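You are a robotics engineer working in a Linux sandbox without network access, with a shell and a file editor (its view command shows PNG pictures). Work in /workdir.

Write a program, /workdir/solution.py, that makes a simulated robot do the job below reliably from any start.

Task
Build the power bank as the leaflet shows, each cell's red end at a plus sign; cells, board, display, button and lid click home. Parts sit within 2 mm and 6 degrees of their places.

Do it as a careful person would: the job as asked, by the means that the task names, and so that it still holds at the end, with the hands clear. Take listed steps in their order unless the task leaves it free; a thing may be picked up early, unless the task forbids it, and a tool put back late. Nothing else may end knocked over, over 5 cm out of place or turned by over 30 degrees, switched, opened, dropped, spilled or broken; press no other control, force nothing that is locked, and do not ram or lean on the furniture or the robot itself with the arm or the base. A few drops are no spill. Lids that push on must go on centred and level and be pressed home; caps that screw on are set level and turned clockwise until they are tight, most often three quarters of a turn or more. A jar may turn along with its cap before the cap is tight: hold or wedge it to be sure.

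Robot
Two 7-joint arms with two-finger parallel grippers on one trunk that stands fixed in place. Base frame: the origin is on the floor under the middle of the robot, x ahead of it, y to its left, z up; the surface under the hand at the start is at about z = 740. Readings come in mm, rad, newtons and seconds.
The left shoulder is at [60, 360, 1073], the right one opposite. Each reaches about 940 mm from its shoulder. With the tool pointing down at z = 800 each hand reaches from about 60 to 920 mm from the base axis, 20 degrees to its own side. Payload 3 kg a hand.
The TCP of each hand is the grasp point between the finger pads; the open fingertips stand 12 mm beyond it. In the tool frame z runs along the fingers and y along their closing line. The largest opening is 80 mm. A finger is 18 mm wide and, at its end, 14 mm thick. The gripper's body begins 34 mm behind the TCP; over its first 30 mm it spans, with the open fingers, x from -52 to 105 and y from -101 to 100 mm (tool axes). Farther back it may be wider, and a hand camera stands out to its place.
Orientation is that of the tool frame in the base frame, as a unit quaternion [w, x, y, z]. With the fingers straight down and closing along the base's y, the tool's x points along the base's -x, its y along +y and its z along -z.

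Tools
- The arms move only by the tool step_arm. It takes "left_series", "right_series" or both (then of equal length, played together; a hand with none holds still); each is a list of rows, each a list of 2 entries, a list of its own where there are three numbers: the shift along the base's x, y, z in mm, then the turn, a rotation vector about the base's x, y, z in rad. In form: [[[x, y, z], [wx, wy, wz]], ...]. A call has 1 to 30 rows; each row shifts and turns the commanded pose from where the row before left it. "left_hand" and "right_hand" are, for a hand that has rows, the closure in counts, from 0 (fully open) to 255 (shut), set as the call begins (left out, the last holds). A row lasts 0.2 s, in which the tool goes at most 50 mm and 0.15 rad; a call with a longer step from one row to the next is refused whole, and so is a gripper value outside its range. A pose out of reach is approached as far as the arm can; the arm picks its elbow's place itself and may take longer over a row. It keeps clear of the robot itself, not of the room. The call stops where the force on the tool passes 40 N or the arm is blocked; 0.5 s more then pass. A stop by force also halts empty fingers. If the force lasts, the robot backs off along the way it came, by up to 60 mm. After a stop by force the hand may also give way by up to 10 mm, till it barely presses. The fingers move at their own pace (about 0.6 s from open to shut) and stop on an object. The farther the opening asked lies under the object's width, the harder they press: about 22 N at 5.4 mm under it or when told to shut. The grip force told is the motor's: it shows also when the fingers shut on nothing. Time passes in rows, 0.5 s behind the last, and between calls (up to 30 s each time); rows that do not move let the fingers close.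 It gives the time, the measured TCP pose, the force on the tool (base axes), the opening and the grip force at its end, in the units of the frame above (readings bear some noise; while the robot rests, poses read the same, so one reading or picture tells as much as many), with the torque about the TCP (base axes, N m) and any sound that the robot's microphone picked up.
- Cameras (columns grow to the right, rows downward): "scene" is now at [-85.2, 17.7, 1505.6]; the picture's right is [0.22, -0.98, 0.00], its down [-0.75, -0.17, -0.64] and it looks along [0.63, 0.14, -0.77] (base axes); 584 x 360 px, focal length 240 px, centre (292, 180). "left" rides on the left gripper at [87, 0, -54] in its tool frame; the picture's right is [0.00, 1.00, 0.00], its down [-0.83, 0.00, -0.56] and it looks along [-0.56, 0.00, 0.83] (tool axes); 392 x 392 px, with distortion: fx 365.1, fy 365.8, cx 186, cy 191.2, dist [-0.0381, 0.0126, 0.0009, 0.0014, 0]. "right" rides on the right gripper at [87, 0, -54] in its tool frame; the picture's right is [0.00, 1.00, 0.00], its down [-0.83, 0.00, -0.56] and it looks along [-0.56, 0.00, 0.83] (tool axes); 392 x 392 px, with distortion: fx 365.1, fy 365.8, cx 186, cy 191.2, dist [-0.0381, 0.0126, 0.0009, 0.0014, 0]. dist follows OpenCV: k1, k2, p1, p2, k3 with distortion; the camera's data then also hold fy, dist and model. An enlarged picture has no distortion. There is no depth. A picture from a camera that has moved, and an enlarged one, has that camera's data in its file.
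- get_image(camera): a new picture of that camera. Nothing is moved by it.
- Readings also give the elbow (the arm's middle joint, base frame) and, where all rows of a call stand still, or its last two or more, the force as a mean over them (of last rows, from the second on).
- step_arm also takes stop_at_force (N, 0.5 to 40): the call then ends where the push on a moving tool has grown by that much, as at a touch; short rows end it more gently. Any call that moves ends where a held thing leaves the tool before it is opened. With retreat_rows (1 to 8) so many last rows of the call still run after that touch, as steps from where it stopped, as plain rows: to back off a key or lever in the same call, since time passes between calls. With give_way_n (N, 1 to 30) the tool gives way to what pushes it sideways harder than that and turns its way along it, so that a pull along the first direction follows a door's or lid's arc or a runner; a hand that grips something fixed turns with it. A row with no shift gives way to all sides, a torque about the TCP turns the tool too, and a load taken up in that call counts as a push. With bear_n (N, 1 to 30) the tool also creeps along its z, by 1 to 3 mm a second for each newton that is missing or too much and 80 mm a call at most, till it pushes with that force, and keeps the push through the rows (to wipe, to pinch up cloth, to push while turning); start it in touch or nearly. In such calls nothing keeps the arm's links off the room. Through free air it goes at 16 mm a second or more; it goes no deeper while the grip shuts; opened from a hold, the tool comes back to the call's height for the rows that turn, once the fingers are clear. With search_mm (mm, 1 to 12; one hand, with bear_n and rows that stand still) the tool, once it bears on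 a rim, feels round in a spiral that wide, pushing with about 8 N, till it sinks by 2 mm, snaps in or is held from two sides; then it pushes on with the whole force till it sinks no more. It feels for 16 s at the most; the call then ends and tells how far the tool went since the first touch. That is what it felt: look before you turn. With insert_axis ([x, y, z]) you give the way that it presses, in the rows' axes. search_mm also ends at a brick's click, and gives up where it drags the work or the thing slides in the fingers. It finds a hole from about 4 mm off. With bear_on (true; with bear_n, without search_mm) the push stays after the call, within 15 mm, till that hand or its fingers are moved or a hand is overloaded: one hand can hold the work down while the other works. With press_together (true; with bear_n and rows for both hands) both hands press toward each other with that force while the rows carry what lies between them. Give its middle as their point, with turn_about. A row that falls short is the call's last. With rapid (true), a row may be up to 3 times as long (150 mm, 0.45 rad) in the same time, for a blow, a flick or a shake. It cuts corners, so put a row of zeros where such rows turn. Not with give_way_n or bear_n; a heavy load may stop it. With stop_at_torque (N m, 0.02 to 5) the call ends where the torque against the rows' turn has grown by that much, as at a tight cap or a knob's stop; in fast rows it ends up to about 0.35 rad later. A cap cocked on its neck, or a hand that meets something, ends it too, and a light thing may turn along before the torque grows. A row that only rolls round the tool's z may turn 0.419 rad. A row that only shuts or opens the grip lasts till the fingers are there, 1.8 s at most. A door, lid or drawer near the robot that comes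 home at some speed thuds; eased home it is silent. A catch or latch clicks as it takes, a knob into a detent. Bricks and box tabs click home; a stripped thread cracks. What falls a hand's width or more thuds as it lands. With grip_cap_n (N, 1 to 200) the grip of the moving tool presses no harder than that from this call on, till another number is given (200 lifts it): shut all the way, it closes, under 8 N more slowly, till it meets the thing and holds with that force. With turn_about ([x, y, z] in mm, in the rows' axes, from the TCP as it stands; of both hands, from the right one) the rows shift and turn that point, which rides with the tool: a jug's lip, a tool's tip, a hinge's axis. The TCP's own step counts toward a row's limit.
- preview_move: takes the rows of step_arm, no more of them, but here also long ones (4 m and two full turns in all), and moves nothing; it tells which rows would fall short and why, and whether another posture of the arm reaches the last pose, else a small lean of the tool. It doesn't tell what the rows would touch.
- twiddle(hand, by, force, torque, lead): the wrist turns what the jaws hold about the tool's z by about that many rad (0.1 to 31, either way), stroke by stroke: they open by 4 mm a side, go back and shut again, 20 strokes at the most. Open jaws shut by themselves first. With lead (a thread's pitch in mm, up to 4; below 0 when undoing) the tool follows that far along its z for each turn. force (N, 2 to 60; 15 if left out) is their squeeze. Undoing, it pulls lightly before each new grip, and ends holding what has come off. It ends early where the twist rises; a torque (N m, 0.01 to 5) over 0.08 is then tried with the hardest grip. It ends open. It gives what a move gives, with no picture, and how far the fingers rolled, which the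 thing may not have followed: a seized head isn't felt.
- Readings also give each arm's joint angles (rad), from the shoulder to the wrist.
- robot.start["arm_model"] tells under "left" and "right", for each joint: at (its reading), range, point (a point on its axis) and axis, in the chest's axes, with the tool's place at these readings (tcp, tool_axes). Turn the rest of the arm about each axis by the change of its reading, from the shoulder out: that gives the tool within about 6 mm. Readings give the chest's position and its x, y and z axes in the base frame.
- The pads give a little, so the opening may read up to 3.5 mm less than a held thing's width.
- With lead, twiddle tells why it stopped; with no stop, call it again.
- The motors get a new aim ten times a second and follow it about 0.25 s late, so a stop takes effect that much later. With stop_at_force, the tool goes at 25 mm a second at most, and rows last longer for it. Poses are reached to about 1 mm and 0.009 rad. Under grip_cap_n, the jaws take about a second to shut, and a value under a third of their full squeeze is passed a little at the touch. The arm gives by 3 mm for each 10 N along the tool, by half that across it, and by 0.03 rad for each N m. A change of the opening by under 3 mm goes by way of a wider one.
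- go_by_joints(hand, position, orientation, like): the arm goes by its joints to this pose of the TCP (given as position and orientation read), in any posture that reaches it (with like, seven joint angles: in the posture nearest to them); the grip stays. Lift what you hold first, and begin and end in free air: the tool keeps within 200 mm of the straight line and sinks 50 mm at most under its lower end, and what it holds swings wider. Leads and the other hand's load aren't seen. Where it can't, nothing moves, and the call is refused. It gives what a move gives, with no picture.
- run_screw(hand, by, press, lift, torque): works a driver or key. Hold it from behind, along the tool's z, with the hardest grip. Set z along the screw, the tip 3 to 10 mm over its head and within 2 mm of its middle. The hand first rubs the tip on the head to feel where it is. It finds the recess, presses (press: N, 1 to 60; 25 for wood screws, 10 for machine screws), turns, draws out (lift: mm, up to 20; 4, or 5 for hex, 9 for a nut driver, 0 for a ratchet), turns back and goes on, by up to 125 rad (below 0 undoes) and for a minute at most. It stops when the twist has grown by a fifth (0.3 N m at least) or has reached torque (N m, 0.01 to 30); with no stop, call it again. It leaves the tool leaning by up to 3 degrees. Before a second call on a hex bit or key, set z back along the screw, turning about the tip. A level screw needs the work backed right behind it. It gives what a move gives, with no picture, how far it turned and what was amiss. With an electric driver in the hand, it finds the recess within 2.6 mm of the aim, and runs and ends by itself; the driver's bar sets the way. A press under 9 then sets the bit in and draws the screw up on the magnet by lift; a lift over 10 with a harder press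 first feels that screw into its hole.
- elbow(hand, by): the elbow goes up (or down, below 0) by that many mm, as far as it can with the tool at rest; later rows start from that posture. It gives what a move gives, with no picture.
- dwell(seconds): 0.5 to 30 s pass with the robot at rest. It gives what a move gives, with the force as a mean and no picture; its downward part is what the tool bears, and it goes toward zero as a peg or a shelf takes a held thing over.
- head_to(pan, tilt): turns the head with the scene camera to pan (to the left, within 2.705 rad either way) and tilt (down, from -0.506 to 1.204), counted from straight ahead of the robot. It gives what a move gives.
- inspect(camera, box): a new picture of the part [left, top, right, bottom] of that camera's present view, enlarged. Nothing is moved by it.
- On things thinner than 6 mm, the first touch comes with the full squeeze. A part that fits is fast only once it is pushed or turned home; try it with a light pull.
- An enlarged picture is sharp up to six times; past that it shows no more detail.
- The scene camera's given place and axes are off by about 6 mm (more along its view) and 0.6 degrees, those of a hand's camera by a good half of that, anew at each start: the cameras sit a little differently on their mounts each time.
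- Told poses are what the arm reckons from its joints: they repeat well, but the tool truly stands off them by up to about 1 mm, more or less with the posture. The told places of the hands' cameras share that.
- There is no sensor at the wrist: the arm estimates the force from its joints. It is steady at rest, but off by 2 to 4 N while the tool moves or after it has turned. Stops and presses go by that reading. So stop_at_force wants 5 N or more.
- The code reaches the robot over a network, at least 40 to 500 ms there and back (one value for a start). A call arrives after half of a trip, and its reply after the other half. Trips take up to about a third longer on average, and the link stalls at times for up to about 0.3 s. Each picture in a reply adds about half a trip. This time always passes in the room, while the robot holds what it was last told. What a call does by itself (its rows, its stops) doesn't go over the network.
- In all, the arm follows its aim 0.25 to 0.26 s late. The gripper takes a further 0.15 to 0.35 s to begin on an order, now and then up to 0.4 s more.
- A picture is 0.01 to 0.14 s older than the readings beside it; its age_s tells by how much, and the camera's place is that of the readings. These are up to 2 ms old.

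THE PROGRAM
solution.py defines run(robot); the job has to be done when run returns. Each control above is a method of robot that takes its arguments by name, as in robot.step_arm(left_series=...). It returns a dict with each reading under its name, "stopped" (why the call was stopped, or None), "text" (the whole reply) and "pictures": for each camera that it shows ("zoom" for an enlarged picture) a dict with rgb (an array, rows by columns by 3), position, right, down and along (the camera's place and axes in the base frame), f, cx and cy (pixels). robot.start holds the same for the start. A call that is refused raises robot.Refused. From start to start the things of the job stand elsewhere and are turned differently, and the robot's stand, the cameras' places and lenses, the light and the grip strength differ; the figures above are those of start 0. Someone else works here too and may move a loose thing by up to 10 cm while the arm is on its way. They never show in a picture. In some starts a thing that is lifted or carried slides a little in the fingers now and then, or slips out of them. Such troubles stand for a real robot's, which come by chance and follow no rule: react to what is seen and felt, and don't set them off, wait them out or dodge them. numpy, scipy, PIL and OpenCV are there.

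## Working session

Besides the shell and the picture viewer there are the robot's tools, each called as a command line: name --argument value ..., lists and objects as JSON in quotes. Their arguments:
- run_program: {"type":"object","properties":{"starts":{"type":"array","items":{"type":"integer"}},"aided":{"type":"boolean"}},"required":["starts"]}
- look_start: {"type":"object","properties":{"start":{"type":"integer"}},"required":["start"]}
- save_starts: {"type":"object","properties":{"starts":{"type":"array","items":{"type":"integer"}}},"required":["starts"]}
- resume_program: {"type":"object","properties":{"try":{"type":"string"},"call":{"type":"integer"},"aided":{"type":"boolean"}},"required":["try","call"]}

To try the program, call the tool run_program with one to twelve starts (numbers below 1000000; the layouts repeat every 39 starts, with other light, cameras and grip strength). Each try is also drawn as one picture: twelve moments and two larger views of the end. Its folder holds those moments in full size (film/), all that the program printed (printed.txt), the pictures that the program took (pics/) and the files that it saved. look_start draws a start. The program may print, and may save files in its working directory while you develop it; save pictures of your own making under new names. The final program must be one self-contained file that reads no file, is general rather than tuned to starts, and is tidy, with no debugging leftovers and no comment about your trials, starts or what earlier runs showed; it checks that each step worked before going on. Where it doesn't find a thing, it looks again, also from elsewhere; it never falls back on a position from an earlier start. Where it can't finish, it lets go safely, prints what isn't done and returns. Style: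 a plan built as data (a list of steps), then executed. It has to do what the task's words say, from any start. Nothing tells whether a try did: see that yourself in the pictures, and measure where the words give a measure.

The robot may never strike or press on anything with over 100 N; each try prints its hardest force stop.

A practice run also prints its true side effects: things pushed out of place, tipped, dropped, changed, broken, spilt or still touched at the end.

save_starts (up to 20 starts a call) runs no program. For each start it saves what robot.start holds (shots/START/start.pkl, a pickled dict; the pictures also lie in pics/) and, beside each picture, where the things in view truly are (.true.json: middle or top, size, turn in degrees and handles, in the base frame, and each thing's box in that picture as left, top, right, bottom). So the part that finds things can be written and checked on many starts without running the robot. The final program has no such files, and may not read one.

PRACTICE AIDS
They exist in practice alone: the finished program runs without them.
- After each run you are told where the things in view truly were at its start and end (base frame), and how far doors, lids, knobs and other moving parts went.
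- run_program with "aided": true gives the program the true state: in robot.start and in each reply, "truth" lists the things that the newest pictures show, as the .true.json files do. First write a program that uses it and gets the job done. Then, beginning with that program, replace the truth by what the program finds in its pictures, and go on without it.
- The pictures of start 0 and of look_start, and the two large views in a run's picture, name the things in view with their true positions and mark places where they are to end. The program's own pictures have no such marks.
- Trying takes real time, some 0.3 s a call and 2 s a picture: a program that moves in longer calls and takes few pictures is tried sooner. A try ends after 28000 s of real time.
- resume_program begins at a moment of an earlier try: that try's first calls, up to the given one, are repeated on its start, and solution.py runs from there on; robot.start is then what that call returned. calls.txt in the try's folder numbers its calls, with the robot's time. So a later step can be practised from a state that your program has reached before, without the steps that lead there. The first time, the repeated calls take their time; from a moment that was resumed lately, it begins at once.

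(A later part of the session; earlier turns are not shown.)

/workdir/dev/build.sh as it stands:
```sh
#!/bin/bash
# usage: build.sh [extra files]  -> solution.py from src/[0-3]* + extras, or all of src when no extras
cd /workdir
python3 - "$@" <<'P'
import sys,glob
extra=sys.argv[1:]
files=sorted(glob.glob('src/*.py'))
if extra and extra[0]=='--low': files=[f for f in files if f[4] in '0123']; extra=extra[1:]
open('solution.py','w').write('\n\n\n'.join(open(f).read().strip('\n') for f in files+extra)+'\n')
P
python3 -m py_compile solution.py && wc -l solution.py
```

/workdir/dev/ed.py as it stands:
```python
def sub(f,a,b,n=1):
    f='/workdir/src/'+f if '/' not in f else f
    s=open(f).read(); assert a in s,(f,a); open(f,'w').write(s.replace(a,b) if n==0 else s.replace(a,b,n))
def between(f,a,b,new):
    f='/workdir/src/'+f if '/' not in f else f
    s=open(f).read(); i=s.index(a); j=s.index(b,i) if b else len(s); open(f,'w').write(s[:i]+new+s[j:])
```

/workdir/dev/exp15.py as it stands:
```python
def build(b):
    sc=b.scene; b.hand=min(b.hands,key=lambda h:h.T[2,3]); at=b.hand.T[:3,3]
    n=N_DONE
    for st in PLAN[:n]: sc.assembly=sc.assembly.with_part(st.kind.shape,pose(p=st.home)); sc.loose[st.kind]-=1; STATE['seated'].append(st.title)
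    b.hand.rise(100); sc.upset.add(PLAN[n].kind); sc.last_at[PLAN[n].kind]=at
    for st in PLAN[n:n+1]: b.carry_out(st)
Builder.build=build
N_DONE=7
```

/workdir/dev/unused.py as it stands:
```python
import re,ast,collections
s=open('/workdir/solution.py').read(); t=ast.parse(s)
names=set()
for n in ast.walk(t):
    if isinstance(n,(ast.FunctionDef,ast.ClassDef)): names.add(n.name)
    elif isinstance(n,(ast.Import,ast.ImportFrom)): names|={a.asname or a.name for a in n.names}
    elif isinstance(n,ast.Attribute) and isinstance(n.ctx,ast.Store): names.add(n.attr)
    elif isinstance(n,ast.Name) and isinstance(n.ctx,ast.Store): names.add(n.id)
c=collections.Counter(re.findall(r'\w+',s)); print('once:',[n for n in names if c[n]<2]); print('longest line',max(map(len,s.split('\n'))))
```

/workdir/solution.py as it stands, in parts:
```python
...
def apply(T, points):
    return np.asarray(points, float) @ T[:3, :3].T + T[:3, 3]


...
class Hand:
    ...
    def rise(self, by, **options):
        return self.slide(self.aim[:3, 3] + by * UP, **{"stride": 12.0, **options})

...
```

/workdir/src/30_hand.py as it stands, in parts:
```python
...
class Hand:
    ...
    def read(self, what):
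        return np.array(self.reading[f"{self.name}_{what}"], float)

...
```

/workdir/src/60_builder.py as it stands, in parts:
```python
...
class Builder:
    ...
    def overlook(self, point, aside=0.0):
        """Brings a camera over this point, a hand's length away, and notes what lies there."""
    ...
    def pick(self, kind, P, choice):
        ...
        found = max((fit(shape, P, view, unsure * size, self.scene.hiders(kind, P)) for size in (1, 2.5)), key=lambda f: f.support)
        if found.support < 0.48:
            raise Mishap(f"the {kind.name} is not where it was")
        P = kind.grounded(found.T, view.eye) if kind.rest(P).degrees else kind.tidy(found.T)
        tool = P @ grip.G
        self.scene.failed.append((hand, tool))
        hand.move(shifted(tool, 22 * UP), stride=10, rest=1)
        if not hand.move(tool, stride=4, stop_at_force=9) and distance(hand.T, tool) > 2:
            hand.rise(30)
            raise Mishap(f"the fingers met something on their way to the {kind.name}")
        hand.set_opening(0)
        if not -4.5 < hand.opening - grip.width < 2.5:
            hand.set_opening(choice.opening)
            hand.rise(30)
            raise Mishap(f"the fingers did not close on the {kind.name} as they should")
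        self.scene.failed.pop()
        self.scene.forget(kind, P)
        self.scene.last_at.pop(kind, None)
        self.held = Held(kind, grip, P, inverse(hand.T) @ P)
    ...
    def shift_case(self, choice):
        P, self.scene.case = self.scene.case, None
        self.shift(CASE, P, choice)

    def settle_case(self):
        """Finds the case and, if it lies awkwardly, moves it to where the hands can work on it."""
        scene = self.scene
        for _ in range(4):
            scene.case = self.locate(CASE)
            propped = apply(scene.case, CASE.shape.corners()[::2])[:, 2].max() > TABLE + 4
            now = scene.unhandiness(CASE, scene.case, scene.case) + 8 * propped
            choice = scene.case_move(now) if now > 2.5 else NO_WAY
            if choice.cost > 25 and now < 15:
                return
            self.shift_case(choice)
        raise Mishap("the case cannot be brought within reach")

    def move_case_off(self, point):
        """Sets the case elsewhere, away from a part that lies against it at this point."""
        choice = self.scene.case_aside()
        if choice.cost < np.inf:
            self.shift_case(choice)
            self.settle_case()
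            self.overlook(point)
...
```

```bash
cd /workdir; grep -v "fit#.*settle\|survey\|confirm button None\|calib" runs/063_start4/trace.txt | grep -v "play.*()$" | cut -c1-135 | head -44
```

```text
===== button t=500
  confirm case (0.71 rest 0 [652.1 -34.05 749.9] [-0.21 0.11 -149.1])
  case at [652.1 -34.02 742.7 -0.21 0.11 -149.1]
  !! locate no button is to be seen
===== button t=668
  !! locate no button is to be seen
===== button t=767
    fit#66 see_case case s=0.59 e=269 [652.5 -33.99 741.3 -0.19 0.21 -149.0] d [0.46 0.03 -1.39 0.12]
  shifted by brush [613.2 -56.00 852.0]
  confirm button (0.84 rest 90 [578.6 0.37 761.2] [-0.01 0.24 -175.3])
    fit#83 pick button s=0.86 e=20 [583.0 0.72 761.4 -129.7 0.29 4.96] d [-0.44 -0.05 0.03 2.13]
    fit#83 pick button s=0.87 e=20 [583.0 0.72 761.5 -130.3 0.19 4.89] d [-0.45 -0.05 0.07 2.61]
      play t=865 [578.2 0.09 773.1] aim [578.2 0.09 773.1] F [-1.30 1.80 0.90] w 23.50 stopped in row 8 (right hand): the force on the 
  !! pick the fingers met something on their way to the button
===== button t=868
    fit#84 see_case case s=0.02 e=-329 [652.4 -33.67 741.7 -0.19 0.21 -149.0] d [-0.18 0.32 0.37 0.01]
    fit#84 see_case case s=0.03 e=-345 [650.0 -26.18 741.4 -0.19 0.20 -152.6] d [-2.57 7.81 0.16 3.62]
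  !! refasten the case is not where it was
===== button t=870
  confirm case (0.65 rest 0 [628.0 5.08 749.8] [0.66 0.22 -174.0])
    fit#99 pick case s=0.57 e=305 [628.4 5.76 741.1 0.20 0.13 -174.0] d [0.33 0.68 -1.46 0.48]
    fit#99 pick case s=0.58 e=293 [627.7 5.71 741.6 0.03 0.08 -174.0] d [-0.32 0.60 -0.98 0.65]
  picked case right cost 0.22 w 48.00 twist -71.37
  lowered [-0.30 -0.03 1.63 0.04 -0.04 -0.23]
  shifted case 0.22 ([638.0 -20.00 740.0] rest 0 leans (0.70 0.00))
  confirm case (0.59 rest 0 [638.4 -20.39 750.0] [0.43 0.17 -165.4])
  case at [638.4 -20.44 742.8 0.43 0.17 -165.4]
    fit#102 see_case case s=0.61 e=220 [638.6 -20.41 741.7 0.43 0.30 -165.5] d [0.16 0.03 -1.09 0.12]
      play t=964 [556.7 -41.24 766.0] aim [556.7 -41.24 766.0] F [-0.30 -1.70 0.00] w 0.00 stopped in row 14 (right hand): the force on
  pressed 12 {'snap', 'pop'}
  refastened
  !! locate no button is to be seen
===== button t=1069
  !! locate no button is to be seen
===== button t=1166
    fit#152 see_case case s=0.65 e=312 [639.1 -19.55 741.0 0.35 0.36 -165.4] d [0.48 0.84 -0.73 0.14]
  shifted by brush [581.5 -1.47 756.0]
  confirm button (0.64 rest 90 [577.8 37.14 760.3] [0.00 0.03 170.4])
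    fit#168 pick button s=0.75 e=22 [582.5 35.97 760.9 127.4 1.41 -10.16] d [-0.11 -0.42 0.52 1.00]
    fit#168 pick button s=0.76 e=22 [582.5 36.09 761.0 127.3 1.92 -10.33] d [-0.10 -0.33 0.62 1.30]
      play t=1267 [578.5 36.74 773.2] aim [578.5 36.74 773.2] F [1.20 1.20 -0.10] w 22.80 stopped in row 8 (left hand): the force on th
  !! pick the fingers met something on their way to the button
===== button t=1269
  confirm button (0.81 rest 90 [577.7 37.01 761.0] [0.01 0.05 170.5])
```

```bash
cd /workdir; python - <<'P'
s=open('dev/exp15.py').read()
s=s.replace("n=N_DONE","t=b.hand.reading['time']; n=5 if t<400 else 10 if t>820 else 7; b.ASIDES=b.ASIDES[:6]").replace("N_DONE=7\n","")
open('dev/exp15.py','w').write(s)
P
dev/build.sh dev/debug.py dev/exp15.py
```

```text
2010 solution.py
```

resume_program --try "048_start30" --call 352

```text
start 30: the program ran to its end; ended at 1220 s after 157 calls; force stops 0; side effects: none; picture: runs/064_start30/film.png
truly, at the start (base frame, mm): power bank case middle [588.0, -14.0, 747.0], turned 0.0 degrees; contact bridge middle [629.0, -171.0, 752.0], turned -81.0 degrees; port plate middle [635.0, -213.0, 753.0], turned -81.0 degrees; torch plate middle [641.0, -254.0, 753.0], turned -81.0 degrees; round cell middle [542.0, 237.0, 753.0], turned 27.0 degrees; round cell middle [501.0, 392.0, 749.0], turned -144.0 degrees; round cell middle [614.0, 254.0, 752.0], turned 92.0 degrees; round cell middle [516.0, 76.0, 749.0], turned -104.0 degrees; charging board middle [429.0, -74.0, 747.0], turned 38.0 degrees; charge display middle [566.0, -254.0, 754.0], turned -81.0 degrees; power bank lid middle [433.0, 71.0, 747.0], turned -87.0 degrees; round loudspeaker middle [588.0, -402.0, 754.0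], turned -90.0 degrees; torch lamp middle [538.0, -402.0, 754.0], turned -90.0 degrees; cell board middle [569.0, 296.0, 746.0], turned -66.0 degrees; vibration motor middle [588.0, -440.0, 754.0], turned -90.0 degrees; slim battery middle [648.0, -440.0, 754.0], turned -90.0 degrees
truly, at the end (base frame, mm): power bank case middle [531.0, -20.0, 747.0], turned 90.0 degrees; port plate middle [635.0, -213.0, 753.0], turned -81.0 degrees; torch plate middle [641.0, -254.0, 753.0], turned -81.0 degrees; round cell middle [542.0, 0.0, 751.0], turned 90.0 degrees; round cell middle [519.0, -1.0, 751.0], turned 90.0 degrees; round cell middle [520.0, -70.0, 751.0], turned 90.0 degrees; round cell middle [542.0, -71.0, 751.0], turned 90.0 degrees; charging board middle [530.0, 50.0, 753.0], turned 90.0 degrees; charge display middle [524.0, 46.0, 758.0], turned -90.0 degrees; button cap middle [543.0, 46.0, 760.0], turned 180.0 degrees; power bank lid middle [433.0, 71.0, 747.0], turned -87.0 degrees; cell board middle [569.0, 296.0, 746.0], turned -66.0 degrees; fittings board middle [566.0, -224.0, 745.0], turned -81.0 degrees; power bank leaflet middle [837.0, 74.0, 873.0], turned -94.0 degrees
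seated 8 t=1219 wall-elbow 246 back 2
```

resume_program --try "048_start28" --call 191

```text
start 28: the program ran to its end; ended at 704 s after 200 calls; force stops 0; side effects: none; picture: runs/065_start28/film.png
truly, at the start (base frame, mm): power bank case middle [603.0, 51.0, 747.0], turned -39.0 degrees; contact bridge middle [680.0, -93.0, 752.0], turned -90.0 degrees; port plate middle [680.0, -135.0, 753.0], turned -90.0 degrees; torch plate middle [680.0, -177.0, 753.0], turned -90.0 degrees; round cell middle [620.0, 243.0, 752.0], turned 54.0 degrees; round cell middle [662.0, 218.0, 752.0], turned -98.0 degrees; round cell middle [540.0, 370.0, 749.0], turned -149.0 degrees; round cell middle [699.0, 138.0, 749.0], turned -75.0 degrees; charging board middle [719.0, -242.0, 747.0], turned 3.0 degrees; charge display middle [605.0, -165.0, 754.0], turned -90.0 degrees; power bank lid middle [467.0, 38.0, 747.0], turned -88.0 degrees; fittings board middle [610.0, -135.0, 745.0], turned -90.0 degrees; round loudspeaker middle [638.0, -352.0, 754.0], turned -90.0 degrees; torch lamp middle [588.0, -352.0, 754.0], turned -90.0 degrees; slim battery middle [698.0, -390.0, 754.0], turned -90.0 degrees; small parts board middle [610.0, -390.0, 745.0], turned -90.0 degrees
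truly, at the end (base frame, mm): power bank case middle [606.0, 53.0, 747.0], turned -39.0 degrees; port plate middle [680.0, -135.0, 753.0], turned -90.0 degrees; torch plate middle [680.0, -177.0, 753.0], turned -90.0 degrees; round cell middle [574.0, 92.0, 751.0], turned -39.0 degrees; round cell middle [615.0, 31.0, 751.0], turned -39.0 degrees; round cell middle [629.0, 48.0, 751.0], turned -39.0 degrees; round cell middle [561.0, 75.0, 751.0], turned -39.0 degrees; charging board middle [660.0, 9.0, 753.0], turned -39.0 degrees; charge display middle [605.0, -165.0, 754.0], turned -90.0 degrees; power bank lid middle [467.0, 38.0, 747.0], turned -88.0 degrees; fittings board middle [610.0, -135.0, 745.0], turned -90.0 degrees; cell board middle [714.0, 257.0, 746.0], turned -121.0 degrees; power bank leaflet middle [957.0, 189.0, 873.0], turned -93.0 degrees; round loudspeaker middle [638.0, -352.0, 754.0], turned -90.0 degrees; vibration motor middle [638.0, -390.0, 754.0], turned -90.0 degrees; slim battery middle [698.0, -390.0, 754.0], turned -90.0 degrees
charging board: no charging board is to be seen
charging board: no charging board is to be seen
seated 6 t=704 wall-elbow 267 back 1
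```

```bash
cd /workdir; for r in 064_start30 065_start28; do echo $r; grep "!!\|shifted\|picked\|=====" runs/$r/trace.txt | cut -c1-100; done
```

```text
064_start30
===== button t=802
  picked case right cost 0.29 w 47.90 twist 0.67
  shifted case 0.29 ([530.0 -20.00 740.0] rest 0 leans (0.66 0.00))
  picked button left cost 8.23 w 9.20 twist 55.90
  shifted button 8.23 ([572.0 148.0 749.7] rest 180 leans (0.00 0.00))
  picked button left cost 7.80 w 9.20 twist -36.17
  shifted button 7.80 ([572.0 148.0 749.7] rest 180 leans (0.00 0.00))
  picked button right cost 7.89 w 9.20 twist 76.47
  shifted button 7.89 ([576.8 147.0 748.6] rest 90 leans (40.00 26.29))
  picked button right cost 7.79 w 9.20 twist 72.48
  shifted button 7.79 ([577.1 144.3 742.3] rest 0 leans (40.00 24.21))
  picked button left cost 0.01 w 8.50 twist -6.74
065_start28
===== charging board t=349
  !! locate no charging board is to be seen
===== charging board t=509
  !! locate no charging board is to be seen
===== charging board t=604
  shifted by brush [620.4 59.30 851.0]
  picked charging board left cost 0.78 w 24.00 twist -58.95
  shifted charging board 0.78 ([634.0 134.0 739.9] rest 0 leans (0.00 0.00))
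  picked charging board left cost 0.01 w 33.90 twist 36.92
```

```bash
cd /workdir; python - <<'P'
import sys; sys.path.insert(0,'dev')
from ed import sub, between
sub('60_builder.py','''        hand.rise(30)
        self.overlook(apply(scene.case, end))
''','''        hand.rise(30)
        self.look_again(apply(scene.case, end))
''')
sub('60_builder.py','''            self.shift_case(choice)
            self.settle_case()
            self.overlook(point)
''','''            self.shift_case(choice)
            self.look_again(point)

    def look_again(self, point):
        """Finds the case anew, and sees what lies at this point."""
        self.scene.case = None
        self.settle_case()
        self.overlook(point)
''')
P
dev/build.sh; python dev/unused.py; grep -n "#" solution.py | cut -c1-140; grep -n -i "trial\|debug\|layout\|TODO\|run [0-9]" solution.py; rm -rf tmp/src_v5; cp -r src tmp/src_v5; cp solution.py tmp/solution_v5.py
```

```text
1908 solution.py
once: ['run']
longest line 150
16:# ---------------------------------------------------------------- poses
102:# ---------------------------------------------------------------- shapes
237:# ---------------------------------------------------------------- pictures
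302:# ---------------------------------------------------------------- fitting shapes to pictures
381:    support: float          # the share of the edges that show as they should, in the worse of two level directions
382:    evidence: float = 0.0   # mm of edge that do, less those that do not
408:# ---------------------------------------------------------------- the kit (mm, z = 0 at a part's underside)
583:# ---------------------------------------------------------------- finding things by their colours
587:# Against the mat: log red/green, log blue/green, how far both may be off, least and most log brightness.
791:# ---------------------------------------------------------------- the hands
962:# ---------------------------------------------------------------- the parts, and the plan
969:    G: np.ndarray           # the tool's pose in the part's frame
1096:    home: tuple             # the part's place in the case's frame
1097:    rests: float            # how far over that place it comes to rest before it is pressed
1098:    presses: list           # where on the part the shut fingers press it home
1099:    forces: tuple           # newtons for each try at that; 0 is for creeping down only till it clicks
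1101:    peek: float = 0.0       # how far a long part is held aside, for the camera to see the case under it
1125:# ---------------------------------------------------------------- what is known of the table
1398:# ---------------------------------------------------------------- doing the work
1408:    inside: np.ndarray      # the part's pose in the tool frame
1427:    # ---- moving
1458:    # ---- looking
1582:    # ---- handling
1782:    # ---- the plan
371:        trials = np.r_[pool, pool[rng.integers(len(pool), size=count)] + rng.normal(size=(count, 6)) * size]
372:        cells = np.clip(np.rint(trials.astype(np.float32) @ slopes.T) + reach, 0, 2 * reach).astype(np.int32)
373:        merit = field.ravel()[cells + starts].mean(1) - 0.002 * (trials ** 2).sum(1)
374:        pool = trials[np.argsort(-merit)[:(40, 24, 12, 6, 3, 1)[level]]]
784:            trials = places[:, None] + steps
785:            merits = self.merit(trials.reshape(-1, 4), view).reshape(-1, tries) - 0.002 * (trials[..., 2] - TABLE)
786:            places, merit, spread = trials[np.arange(len(places)), merits.argmax(1)], merits.max(1), spread * 0.6
```

run_program --starts '[224,225,226,227,228,229,230,231,232,233,234,235]'

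```text
start 224: the program ran to its end; ended at 671 s after 349 calls; force stops 0; side effects: none; picture: runs/066_start224/film.png
truly, at the start (base frame, mm): power bank case middle [831.0, -57.0, 747.0], turned 93.0 degrees; contact bridge middle [808.0, -191.0, 752.0], turned -88.0 degrees; port plate middle [809.0, -233.0, 753.0], turned -88.0 degrees; torch plate middle [811.0, -275.0, 753.0], turned -88.0 degrees; round cell middle [631.0, 115.0, 749.0], turned -158.0 degrees; round cell middle [666.0, 308.0, 751.0], turned 119.0 degrees; round cell middle [795.0, 384.0, 749.0], turned -86.0 degrees; round cell middle [769.0, 178.0, 752.0], turned 76.0 degrees; charging board middle [716.0, -48.0, 747.0], turned 7.0 degrees; charge display middle [736.0, -266.0, 754.0], turned -88.0 degrees; button cap middle [667.0, -239.0, 756.0], turned -88.0 degrees; power bank lid middle [604.0, -18.0, 747.0], turned -53.0 degrees; cell board middle [695.0, 240.0, 746.0], turned -85.0 degrees; main board middle [625.0, -440.0, 752.0], turned -90.0 degrees; torch lamp middle [688.0, -402.0, 754.0], turned -90.0 degrees; earpiece middle [688.0, -440.0, 753.0], turned -90.0 degrees
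truly, at the end (base frame, mm): power bank case middle [549.0, -143.0, 747.0], turned 89.0 degrees; port plate middle [550.0, -55.0, 751.0], turned -91.0 degrees; round cell middle [537.0, -191.0, 751.0], turned 89.0 degrees; round cell middle [560.0, -123.0, 751.0], turned 89.0 degrees; round cell middle [538.0, -122.0, 751.0], turned 89.0 degrees; round cell middle [559.0, -193.0, 751.0], turned 89.0 degrees; charging board middle [550.0, -73.0, 753.0], turned 89.0 degrees; charge display middle [544.0, -76.0, 758.0], turned -92.0 degrees; button cap middle [563.0, -76.0, 760.0], turned -63.0 degrees; power bank lid middle [549.0, -143.0, 758.0], turned 89.0 degrees
The power bank is built.

start 225: the program ran to its end; ended at 782 s after 368 calls; force stops 0; side effects: none; picture: runs/066_start225/film.png
truly, at the start (base frame, mm): power bank case middle [588.0, -14.0, 747.0], turned 0.0 degrees; contact bridge middle [629.0, -171.0, 752.0], turned -81.0 degrees; port plate middle [635.0, -213.0, 753.0], turned -81.0 degrees; torch plate middle [641.0, -254.0, 753.0], turned -81.0 degrees; round cell middle [542.0, 237.0, 753.0], turned 27.0 degrees; round cell middle [501.0, 392.0, 749.0], turned -144.0 degrees; round cell middle [614.0, 254.0, 752.0], turned 92.0 degrees; round cell middle [516.0, 76.0, 749.0], turned -104.0 degrees; charging board middle [429.0, -74.0, 747.0], turned 38.0 degrees; charge display middle [566.0, -254.0, 754.0], turned -81.0 degrees; button cap middle [495.0, -235.0, 756.0], turned -81.0 degrees; power bank lid middle [433.0, 71.0, 747.0], turned -87.0 degrees; fittings board middle [566.0, -224.0, 745.0], turned -81.0 degrees; cell board middle [569.0, 296.0, 746.0], turned -66.0 degrees; power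 bank leaflet middle [837.0, 74.0, 873.0], turned -94.0 degrees; torch lamp middle [538.0, -402.0, 754.0], turned -90.0 degrees
truly, at the end (base frame, mm): power bank case middle [587.0, -19.0, 747.0], turned 76.0 degrees; port plate middle [608.0, 67.0, 751.0], turned -104.0 degrees; round cell middle [564.0, -65.0, 751.0], turned 76.0 degrees; round cell middle [603.0, -1.0, 751.0], turned 76.0 degrees; round cell middle [585.0, -69.0, 751.0], turned 76.0 degrees; round cell middle [581.0, 5.0, 751.0], turned 76.0 degrees; charge display middle [597.0, 47.0, 758.0], turned -104.0 degrees; button cap middle [616.0, 43.0, 760.0], turned -46.0 degrees; power bank lid middle [587.0, -19.0, 758.0], turned 76.0 degrees
The power bank is built.

start 226: the program ran to its end; ended at 635 s after 328 calls; force stops 0; side effects: none; picture: runs/066_start226/film.png
truly, at the start (base frame, mm): power bank case middle [593.0, 45.0, 747.0], turned 79.0 degrees; contact bridge middle [639.0, -145.0, 752.0], turned -80.0 degrees; port plate middle [646.0, -186.0, 753.0], turned -80.0 degrees; torch plate middle [654.0, -227.0, 753.0], turned -80.0 degrees; round cell middle [480.0, 242.0, 749.0], turned -72.0 degrees; round cell middle [610.0, 228.0, 753.0], turned -96.0 degrees; round cell middle [731.0, 61.0, 749.0], turned -174.0 degrees; round cell middle [742.0, 151.0, 749.0], turned -52.0 degrees; charging board middle [484.0, 29.0, 760.0], turned 91.0 degrees; charge display middle [578.0, -229.0, 754.0], turned -80.0 degrees; button cap middle [506.0, -211.0, 756.0], turned -80.0 degrees; power bank lid middle [479.0, 6.0, 747.0], turned -73.0 degrees; cell board middle [610.0, 250.0, 746.0], turned -90.0 degrees; torch lamp middle [588.0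, -402.0, 754.0], turned -90.0 degrees; round loudspeaker middle [638.0, -402.0, 754.0], turned -90.0 degrees; earpiece middle [588.0, -440.0, 753.0], turned -90.0 degrees
truly, at the end (base frame, mm): power bank case middle [598.0, 42.0, 747.0], turned 79.0 degrees; port plate middle [615.0, 128.0, 751.0], turned -101.0 degrees; round cell middle [578.0, -3.0, 751.0], turned 79.0 degrees; round cell middle [599.0, -9.0, 751.0], turned 79.0 degrees; round cell middle [613.0, 60.0, 751.0], turned 79.0 degrees; round cell middle [591.0, 64.0, 751.0], turned 79.0 degrees; charging board middle [611.0, 111.0, 753.0], turned 79.0 degrees; charge display middle [605.0, 109.0, 758.0], turned -101.0 degrees; button cap middle [624.0, 105.0, 761.0], turned -42.0 degrees; power bank lid middle [598.0, 42.0, 758.0], turned 79.0 degrees
The power bank is built.

start 227: the program ran to its end; ended at 763 s after 398 calls; force stops 0; side effects: none; picture: runs/066_start227/film.png
truly, at the start (base frame, mm): power bank case middle [703.0, 12.0, 747.0], turned 131.0 degrees; contact bridge middle [647.0, -206.0, 752.0], turned -90.0 degrees; port plate middle [647.0, -248.0, 753.0], turned -90.0 degrees; torch plate middle [648.0, -290.0, 753.0], turned -90.0 degrees; round cell middle [608.0, 324.0, 749.0], turned 146.0 degrees; round cell middle [635.0, 200.0, 753.0], turned -90.0 degrees; round cell middle [677.0, 316.0, 749.0], turned 2.0 degrees; round cell middle [821.0, 280.0, 749.0], turned -90.0 degrees; charging board middle [836.0, 24.0, 747.0], turned -2.0 degrees; charge display middle [573.0, -278.0, 754.0], turned -90.0 degrees; power bank lid middle [523.0, -67.0, 747.0], turned 60.0 degrees; cell board middle [660.0, 200.0, 746.0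], turned -90.0 degrees; fittings board middle [577.0, -248.0, 745.0], turned -90.0 degrees; torch lamp middle [638.0, -452.0, 754.0], turned -90.0 degrees; round loudspeaker middle [688.0, -452.0, 754.0], turned -90.0 degrees; main board middle [575.0, -490.0, 752.0], turned -90.0 degrees
truly, at the end (base frame, mm): power bank case middle [664.0, 36.0, 747.0], turned 136.0 degrees; port plate middle [601.0, 97.0, 751.0], turned -44.0 degrees; round cell middle [643.0, 41.0, 751.0], turned 136.0 degrees; round cell middle [692.0, -7.0, 751.0], turned 136.0 degrees; round cell middle [657.0, 58.0, 751.0], turned 136.0 degrees; round cell middle [708.0, 9.0, 751.0], turned 136.0 degrees; charging board middle [614.0, 84.0, 753.0], turned 136.0 degrees; charge display middle [612.0, 78.0, 758.0], turned -43.0 degrees; button cap middle [626.0, 91.0, 760.0], turned -71.0 degrees; power bank lid middle [664.0, 36.0, 758.0], turned 136.0 degrees
first near cell: the cell is not where it was
The power bank is built.

start 228: the program ran to its end; ended at 1356 s after 726 calls; force stops 0; side effects: none; picture: runs/066_start228/film.png
truly, at the start (base frame, mm): power bank case middle [670.0, 67.0, 747.0], turned -170.0 degrees; contact bridge middle [624.0, -174.0, 752.0], turned -85.0 degrees; port plate middle [628.0, -216.0, 753.0], turned -85.0 degrees; torch plate middle [631.0, -258.0, 753.0], turned -85.0 degrees; round cell middle [500.0, 281.0, 752.0], turned -20.0 degrees; round cell middle [589.0, 175.0, 749.0], turned 67.0 degrees; round cell middle [644.0, 306.0, 753.0], turned -84.0 degrees; round cell middle [695.0, 156.0, 749.0], turned 77.0 degrees; charging board middle [470.0, -79.0, 758.0], turned -163.0 degrees; charge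 display middle [555.0, -252.0, 754.0], turned -85.0 degrees; power bank lid middle [492.0, 11.0, 747.0], turned 60.0 degrees; fittings board middle [558.0, -222.0, 745.0], turned -85.0 degrees; torch lamp middle [588.0, -402.0, 754.0], turned -90.0 degrees; round loudspeaker middle [638.0, -402.0, 754.0], turned -90.0 degrees; cell board middle [619.0, 304.0, 746.0], turned -84.0 degrees; main board middle [525.0, -440.0, 752.0], turned -90.0 degrees
truly, at the end (base frame, mm): power bank case middle [651.0, -30.0, 747.0], turned -142.0 degrees; contact bridge middle [663.0, -21.0, 750.0], turned -142.0 degrees; port plate middle [628.0, -216.0, 753.0], turned -85.0 degrees; torch plate middle [631.0, -258.0, 753.0], turned -85.0 degrees; round cell middle [684.0, 10.0, 751.0], turned -142.0 degrees; round cell middle [698.0, -8.0, 751.0], turned -142.0 degrees; round cell middle [643.0, -51.0, 751.0], turned -142.0 degrees; round cell middle [628.0, -34.0, 751.0], turned -142.0 degrees; charging board middle [473.0, -68.0, 758.0], turned -159.0 degrees; power bank lid middle [491.0, 22.0, 747.0], turned 63.0 degrees
charging board: the charging board was caught in the lid
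charging board: the charging board does not go into its place
charging board: something lies where the charging board was to be set down
charging board: something lies where the charging board was to be set down
charging board: something lies where the charging board was to be set down
charging board: the charging board does not go into its place
charging board: the charging board does not go into its place
charging board: the charging board does not go into its place
charging board: the charging board does not go into its place
charging board: the charging board was caught in the lid
charging board: the charging board was caught in the lid
charging board: the charging board does not go into its place
Not done: charging board, display, button, torch plate, port plate, lid

start 229: the program ran to its end; ended at 1153 s after 528 calls; force stops 1, the hardest at 40 N; side effects: none; picture: runs/066_start229/film.png
truly, at the start (base frame, mm): power bank case middle [655.0, 28.0, 747.0], turned -67.0 degrees; contact bridge middle [669.0, -179.0, 752.0], turned -94.0 degrees; port plate middle [666.0, -221.0, 753.0], turned -94.0 degrees; torch plate middle [663.0, -263.0, 753.0], turned -94.0 degrees; round cell middle [406.0, 298.0, 749.0], turned -36.0 degrees; round cell middle [531.0, 185.0, 752.0], turned 124.0 degrees; round cell middle [710.0, 320.0, 749.0], turned -31.0 degrees; round cell middle [646.0, 190.0, 752.0], turned 119.0 degrees; charging board middle [413.0, 113.0, 747.0], turned 140.0 degrees; charge display middle [589.0, -246.0, 754.0], turned -94.0 degrees; button cap middle [524.0, -211.0, 756.0], turned -94.0 degrees; power bank lid middle [459.0, 46.0, 747.0], turned 2.0 degrees; fittings board middle [596.0, -216.0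, 745.0], turned -94.0 degrees; cell board middle [560.0, 250.0, 746.0], turned -90.0 degrees; round loudspeaker middle [588.0, -402.0, 754.0], turned -90.0 degrees; torch lamp middle [538.0, -402.0, 754.0], turned -90.0 degrees
truly, at the end (base frame, mm): power bank case middle [615.0, 39.0, 747.0], turned -92.0 degrees; port plate middle [632.0, -209.0, 749.0], turned 173.0 degrees; round cell middle [606.0, 89.0, 751.0], turned -92.0 degrees; round cell middle [628.0, 88.0, 751.0], turned -92.0 degrees; round cell middle [603.0, 19.0, 751.0], turned -92.0 degrees; round cell middle [625.0, 18.0, 751.0], turned -92.0 degrees; charging board middle [612.0, -31.0, 753.0], turned -92.0 degrees; power bank lid middle [459.0, 46.0, 747.0], turned 2.0 degrees
contact bridge: the case is not where it was
second near cell: the left hand stopped on its way: stopped in row 9 (left hand): the held thing left the tool; the commanded pose is now the measured one
port plate: the right hand stopped on its way: stopped in row 12 (right hand): the held thing left the tool; the commanded pose is now the measured one
port plate: the fingers met something on their way to the port plate
port plate: the fingers met something on their way to the port plate
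port plate: the fingers met something on their way to the port plate
port plate: the fingers met something on their way to the port plate
port plate: the fingers met something on their way to the port plate
port plate: the fingers met something on their way to the port plate
port plate: the fingers met something on their way to the port plate
port plate: the fingers met something on their way to the port plate
port plate: the fingers met something on their way to the port plate
port plate: the fingers met something on their way to the port plate
port plate: the fingers met something on their way to the port plate
Not done: port plate, lid

start 230: the program ran to its end; ended at 594 s after 324 calls; force stops 0; side effects: none; picture: runs/066_start230/film.png
truly, at the start (base frame, mm): power bank case middle [660.0, 13.0, 747.0], turned -111.0 degrees; contact bridge middle [741.0, -244.0, 752.0], turned -113.0 degrees; port plate middle [725.0, -283.0, 753.0], turned -113.0 degrees; torch plate middle [709.0, -321.0, 753.0], turned -113.0 degrees; round cell middle [506.0, 280.0, 749.0], turned 166.0 degrees; round cell middle [779.0, 303.0, 749.0], turned 149.0 degrees; round cell middle [718.0, 198.0, 753.0], turned -89.0 degrees; round cell middle [829.0, 227.0, 751.0], turned -149.0 degrees; charging board middle [608.0, -135.0, 747.0], turned -20.0 degrees; charge display middle [644.0, -282.0, 754.0], turned -113.0 degrees; button cap middle [594.0, -228.0, 756.0], turned -113.0 degrees; power bank lid middle [478.0, -108.0, 747.0], turned -81.0 degrees; cell board middle [693.0, 198.0, 746.0], turned -89.0 degrees; fittings board middle [660.0, -256.0, 745.0], turned -113.0 degrees; torch lamp middle [638.0, -452.0, 754.0], turned -90.0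 degrees; main board middle [575.0, -490.0, 752.0], turned -90.0 degrees
truly, at the end (base frame, mm): power bank case middle [663.0, 15.0, 747.0], turned -113.0 degrees; port plate middle [629.0, -66.0, 751.0], turned -113.0 degrees; round cell middle [665.0, -9.0, 751.0], turned -113.0 degrees; round cell middle [673.0, 65.0, 751.0], turned -113.0 degrees; round cell middle [645.0, 0.0, 751.0], turned -113.0 degrees; charging board middle [636.0, -50.0, 753.0], turned -113.0 degrees; charge display middle [643.0, -49.0, 758.0], turned -112.0 degrees; button cap middle [625.0, -41.0, 760.0], turned -96.0 degrees; power bank lid middle [664.0, 15.0, 758.0], turned -113.0 degrees
The power bank is built.

start 231: the program ran to its end; ended at 1179 s after 542 calls; force stops 0; side effects: none; picture: runs/066_start231/film.png
truly, at the start (base frame, mm): power bank case middle [695.0, -15.0, 747.0], turned -82.0 degrees; contact bridge middle [763.0, -177.0, 752.0], turned -86.0 degrees; port plate middle [766.0, -219.0, 753.0], turned -86.0 degrees; torch plate middle [769.0, -260.0, 753.0], turned -86.0 degrees; round cell middle [459.0, 312.0, 749.0], turned 129.0 degrees; round cell middle [599.0, 281.0, 753.0], turned -88.0 degrees; round cell middle [635.0, 208.0, 751.0], turned 98.0 degrees; round cell middle [711.0, 157.0, 749.0], turned 13.0 degrees; charging board middle [468.0, -99.0, 747.0], turned -115.0 degrees; charge display middle [693.0, -254.0, 754.0], turned -86.0 degrees; button cap middle [624.0, -229.0, 756.0], turned -86.0 degrees; power bank lid middle [584.0, 61.0, 747.0], turned 84.0 degrees; main board middle [575.0, -440.0, 752.0], turned -90.0 degrees; torch lamp middle [638.0, -402.0, 754.0], turned -90.0 degrees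; earpiece middle [638.0, -440.0, 753.0], turned -90.0 degrees; cell board middle [624.0, 282.0, 746.0], turned -88.0 degrees
truly, at the end (base frame, mm): power bank case middle [675.0, -22.0, 747.0], turned -104.0 degrees; port plate middle [654.0, -107.0, 751.0], turned 76.0 degrees; round cell middle [676.0, 28.0, 751.0], turned -104.0 degrees; round cell middle [697.0, 22.0, 751.0], turned -104.0 degrees; round cell middle [659.0, -40.0, 751.0], turned -104.0 degrees; round cell middle [681.0, -45.0, 751.0], turned -104.0 degrees; charge display middle [665.0, -88.0, 758.0], turned -103.0 degrees; button cap middle [647.0, -83.0, 760.0], turned -97.0 degrees; power bank lid middle [675.0, -22.0, 758.0], turned -104.0 degrees
contact bridge: the contact bridge is not where it was
port plate: the right hand stopped on its way: stopped in row 10 (right hand): the held thing left the tool; the commanded pose is now the measured one
port plate: the fingers met something on their way to the port plate
port plate: the fingers met something on their way to the port plate
port plate: no hand can bring the port plate to the case
The power bank is built.

start 232: the program ran to its end; ended at 776 s after 407 calls; force stops 0; side effects: none; picture: runs/066_start232/film.png
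truly, at the start (base frame, mm): power bank case middle [704.0, -48.0, 747.0], turned 179.0 degrees; contact bridge middle [769.0, -207.0, 752.0], turned -87.0 degrees; port plate middle [771.0, -249.0, 753.0], turned -87.0 degrees; torch plate middle [774.0, -291.0, 753.0], turned -87.0 degrees; round cell middle [675.0, 12.0, 749.0], turned -171.0 degrees; round cell middle [586.0, 274.0, 751.0], turned -91.0 degrees; round cell middle [665.0, 305.0, 749.0], turned 177.0 degrees; round cell middle [744.0, 261.0, 749.0], turned 133.0 degrees; charging board middle [534.0, 4.0, 758.0], turned 22.0 degrees; charge display middle [698.0, -283.0, 754.0], turned -87.0 degrees; button cap middle [630.0, -257.0, 756.0], turned -87.0 degrees; power bank lid middle [515.0, -52.0, 747.0], turned 63.0 degrees; cell board middle [610.0, 200.0, 746.0], turned -90.0 degrees; fittings board middle [702.0, -253.0, 745.0], turned -87.0 degrees; power bank leaflet middle [927.0, 83.0, 873.0], turned -90.0 degrees; main board middle [525.0, -490.0, 752.0], turned -90.0 degrees
truly, at the end (base frame, mm): power bank case middle [583.0, 90.0, 747.0], turned 180.0 degrees; port plate middle [495.0, 90.0, 751.0], turned -1.0 degrees; round cell middle [633.0, 101.0, 751.0], turned 180.0 degrees; round cell middle [562.0, 79.0, 751.0], turned 180.0 degrees; round cell middle [632.0, 79.0, 751.0], turned 180.0 degrees; round cell middle [562.0, 102.0, 751.0], turned 180.0 degrees; charging board middle [513.0, 91.0, 753.0], turned -180.0 degrees; charge display middle [516.0, 85.0, 758.0], turned 0.0 degrees; button cap middle [516.0, 104.0, 760.0], turned -45.0 degrees; power bank lid middle [583.0, 90.0, 758.0], turned 180.0 degrees
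charging board: the charging board was caught in the lid
torch plate: the right hand stopped on its way: stopped in row 11 (right hand): the held thing left the tool; the commanded pose is now the measured one
The power bank is built.

start 233: the program ran to its end; ended at 1040 s after 418 calls; force stops 0; side effects: none; picture: runs/066_start233/film.png
truly, at the start (base frame, mm): power bank case middle [716.0, 86.0, 747.0], turned -64.0 degrees; contact bridge middle [712.0, -158.0, 752.0], turned -67.0 degrees; port plate middle [729.0, -197.0, 753.0], turned -67.0 degrees; torch plate middle [745.0, -235.0, 753.0], turned -67.0 degrees; round cell middle [434.0, 265.0, 751.0], turned 139.0 degrees; round cell middle [522.0, 339.0, 749.0], turned 175.0 degrees; round cell middle [494.0, 135.0, 749.0], turned -46.0 degrees; round cell middle [716.0, 231.0, 749.0], turned 132.0 degrees; charging board middle [398.0, 30.0, 747.0], turned 128.0 degrees; charge display middle [672.0, -254.0, 754.0], turned -67.0 degrees; button cap middle [598.0, -253.0, 756.0], turned -67.0 degrees; power bank lid middle [542.0, -3.0, 747.0], turned 32.0 degrees; cell board middle [560.0, 250.0, 746.0], turned -90.0 degrees; torch lamp middle [538.0, -402.0, 754.0], turned -90.0 degrees; main board middle [475.0, -440.0, 752.0], turned -90.0 degrees; round loudspeaker middle [588.0, -402.0, 754.0], turned -90.0 degrees
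truly, at the end (base frame, mm): power bank case middle [662.0, -33.0, 747.0], turned -122.0 degrees; port plate middle [729.0, -197.0, 753.0], turned -67.0 degrees; torch plate middle [745.0, -235.0, 753.0], turned -67.0 degrees; round cell middle [678.0, 14.0, 751.0], turned -122.0 degrees; round cell middle [697.0, 3.0, 751.0], turned -122.0 degrees; round cell middle [641.0, -45.0, 751.0], turned -122.0 degrees; round cell middle [660.0, -56.0, 751.0], turned -122.0 degrees; charging board middle [624.0, -92.0, 753.0], turned -122.0 degrees; charge display middle [672.0, -254.0, 754.0], turned -67.0 degrees; button cap middle [598.0, -253.0, 756.0], turned -67.0 degrees; power bank lid middle [542.0, -3.0, 747.0], turned 32.0 degrees
second near cell: the fingers did not close on the cell as they should
second near cell: the fingers did not close on the cell as they should
display: the fingers did not close on the display as they should
display: the fingers did not close on the display as they should
display: the fingers did not close on the display as they should
display: the fingers did not close on the display as they should
display: the fingers did not close on the display as they should
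display: the fingers did not close on the display as they should
display: the display is not where it was
display: the fingers did not close on the display as they should
display: the fingers did not close on the display as they should
display: the fingers did not close on the display as they should
display: the fingers did not close on the display as they should
display: the display is not where it was
Not done: display, button, torch plate, port plate, lid

start 234: the program ran to its end; ended at 841 s after 384 calls; force stops 0; side effects: none; picture: runs/066_start234/film.png
truly, at the start (base frame, mm): power bank case middle [644.0, 148.0, 747.0], turned 173.0 degrees; contact bridge middle [571.0, -90.0, 752.0], turned -115.0 degrees; port plate middle [553.0, -128.0, 753.0], turned -115.0 degrees; torch plate middle [535.0, -166.0, 753.0], turned -115.0 degrees; round cell middle [473.0, 328.0, 749.0], turned 124.0 degrees; round cell middle [415.0, 346.0, 749.0], turned -165.0 degrees; round cell middle [663.0, 264.0, 752.0], turned -96.0 degrees; round cell middle [757.0, 325.0, 751.0], turned 179.0 degrees; charging board middle [467.0, 205.0, 760.0], turned 152.0 degrees; charge display middle [472.0, -123.0, 754.0], turned -115.0 degrees; power bank lid middle [455.0, 197.0, 747.0], turned -99.0 degrees; torch lamp middle [538.0, -302.0, 754.0], turned -90.0 degrees; fittings board middle [490.0, -98.0, 745.0], turned -115.0 degrees; round loudspeaker middle [588.0, -302.0, 754.0], turned -90.0 degrees; main board middle [475.0, -340.0, 752.0], turned -90.0 degrees; earpiece middle [538.0, -340.0, 753.0], turned -90.0 degrees
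truly, at the end (base frame, mm): power bank case middle [616.0, 128.0, 747.0], turned 115.0 degrees; port plate middle [579.0, 207.0, 751.0], turned -65.0 degrees; round cell middle [617.0, 152.0, 751.0], turned 115.0 degrees; round cell middle [597.0, 142.0, 751.0], turned 115.0 degrees; round cell middle [627.0, 78.0, 751.0], turned 115.0 degrees; round cell middle [648.0, 87.0, 751.0], turned 115.0 degrees; charge display middle [583.0, 185.0, 758.0], turned -64.0 degrees; button cap middle [600.0, 193.0, 760.0], turned -63.0 degrees; power bank lid middle [616.0, 128.0, 758.0], turned 115.0 degrees
The power bank is built.

start 235: the program ran to its end; ended at 681 s after 364 calls; force stops 0; side effects: none; picture: runs/066_start235/film.png
truly, at the start (base frame, mm): power bank case middle [725.0, 120.0, 747.0], turned 121.0 degrees; contact bridge middle [771.0, -43.0, 752.0], turned -91.0 degrees; port plate middle [770.0, -85.0, 753.0], turned -91.0 degrees; torch plate middle [770.0, -127.0, 753.0], turned -91.0 degrees; round cell middle [642.0, 463.0, 749.0], turned 89.0 degrees; round cell middle [656.0, 314.0, 753.0], turned 86.0 degrees; round cell middle [744.0, 460.0, 749.0], turned 41.0 degrees; round cell middle [829.0, 375.0, 752.0], turned 165.0 degrees; charging board middle [549.0, -74.0, 747.0], turned -76.0 degrees; charge display middle [695.0, -114.0, 754.0], turned -91.0 degrees; button cap middle [628.0, -83.0, 756.0], turned -91.0 degrees; power bank lid middle [573.0, 114.0, 747.0], turned -62.0 degrees; fittings board middle [700.0, -84.0, 745.0], turned -91.0 degrees; torch lamp middle [688.0, -302.0, 754.0], turned -90.0 degrees; round loudspeaker middle [738.0, -302.0, 754.0], turned -90.0 degrees; main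 board middle [625.0, -340.0, 752.0], turned -90.0 degrees
truly, at the end (base frame, mm): power bank case middle [678.0, 92.0, 747.0], turned 124.0 degrees; port plate middle [628.0, 165.0, 751.0], turned -55.0 degrees; round cell middle [657.0, 102.0, 751.0], turned 124.0 degrees; round cell middle [676.0, 115.0, 751.0], turned 124.0 degrees; round cell middle [715.0, 57.0, 751.0], turned 124.0 degrees; round cell middle [697.0, 44.0, 751.0], turned 124.0 degrees; charge display middle [635.0, 144.0, 758.0], turned -55.0 degrees; button cap middle [651.0, 154.0, 760.0], turned -37.0 degrees; power bank lid middle [678.0, 93.0, 758.0], turned 124.0 degrees
contact bridge: the case is not where it was
first far cell: the left hand stopped on its way: stopped in row 14 (left hand): the held thing left the tool; the commanded pose is now the measured one
The power bank is built.
```

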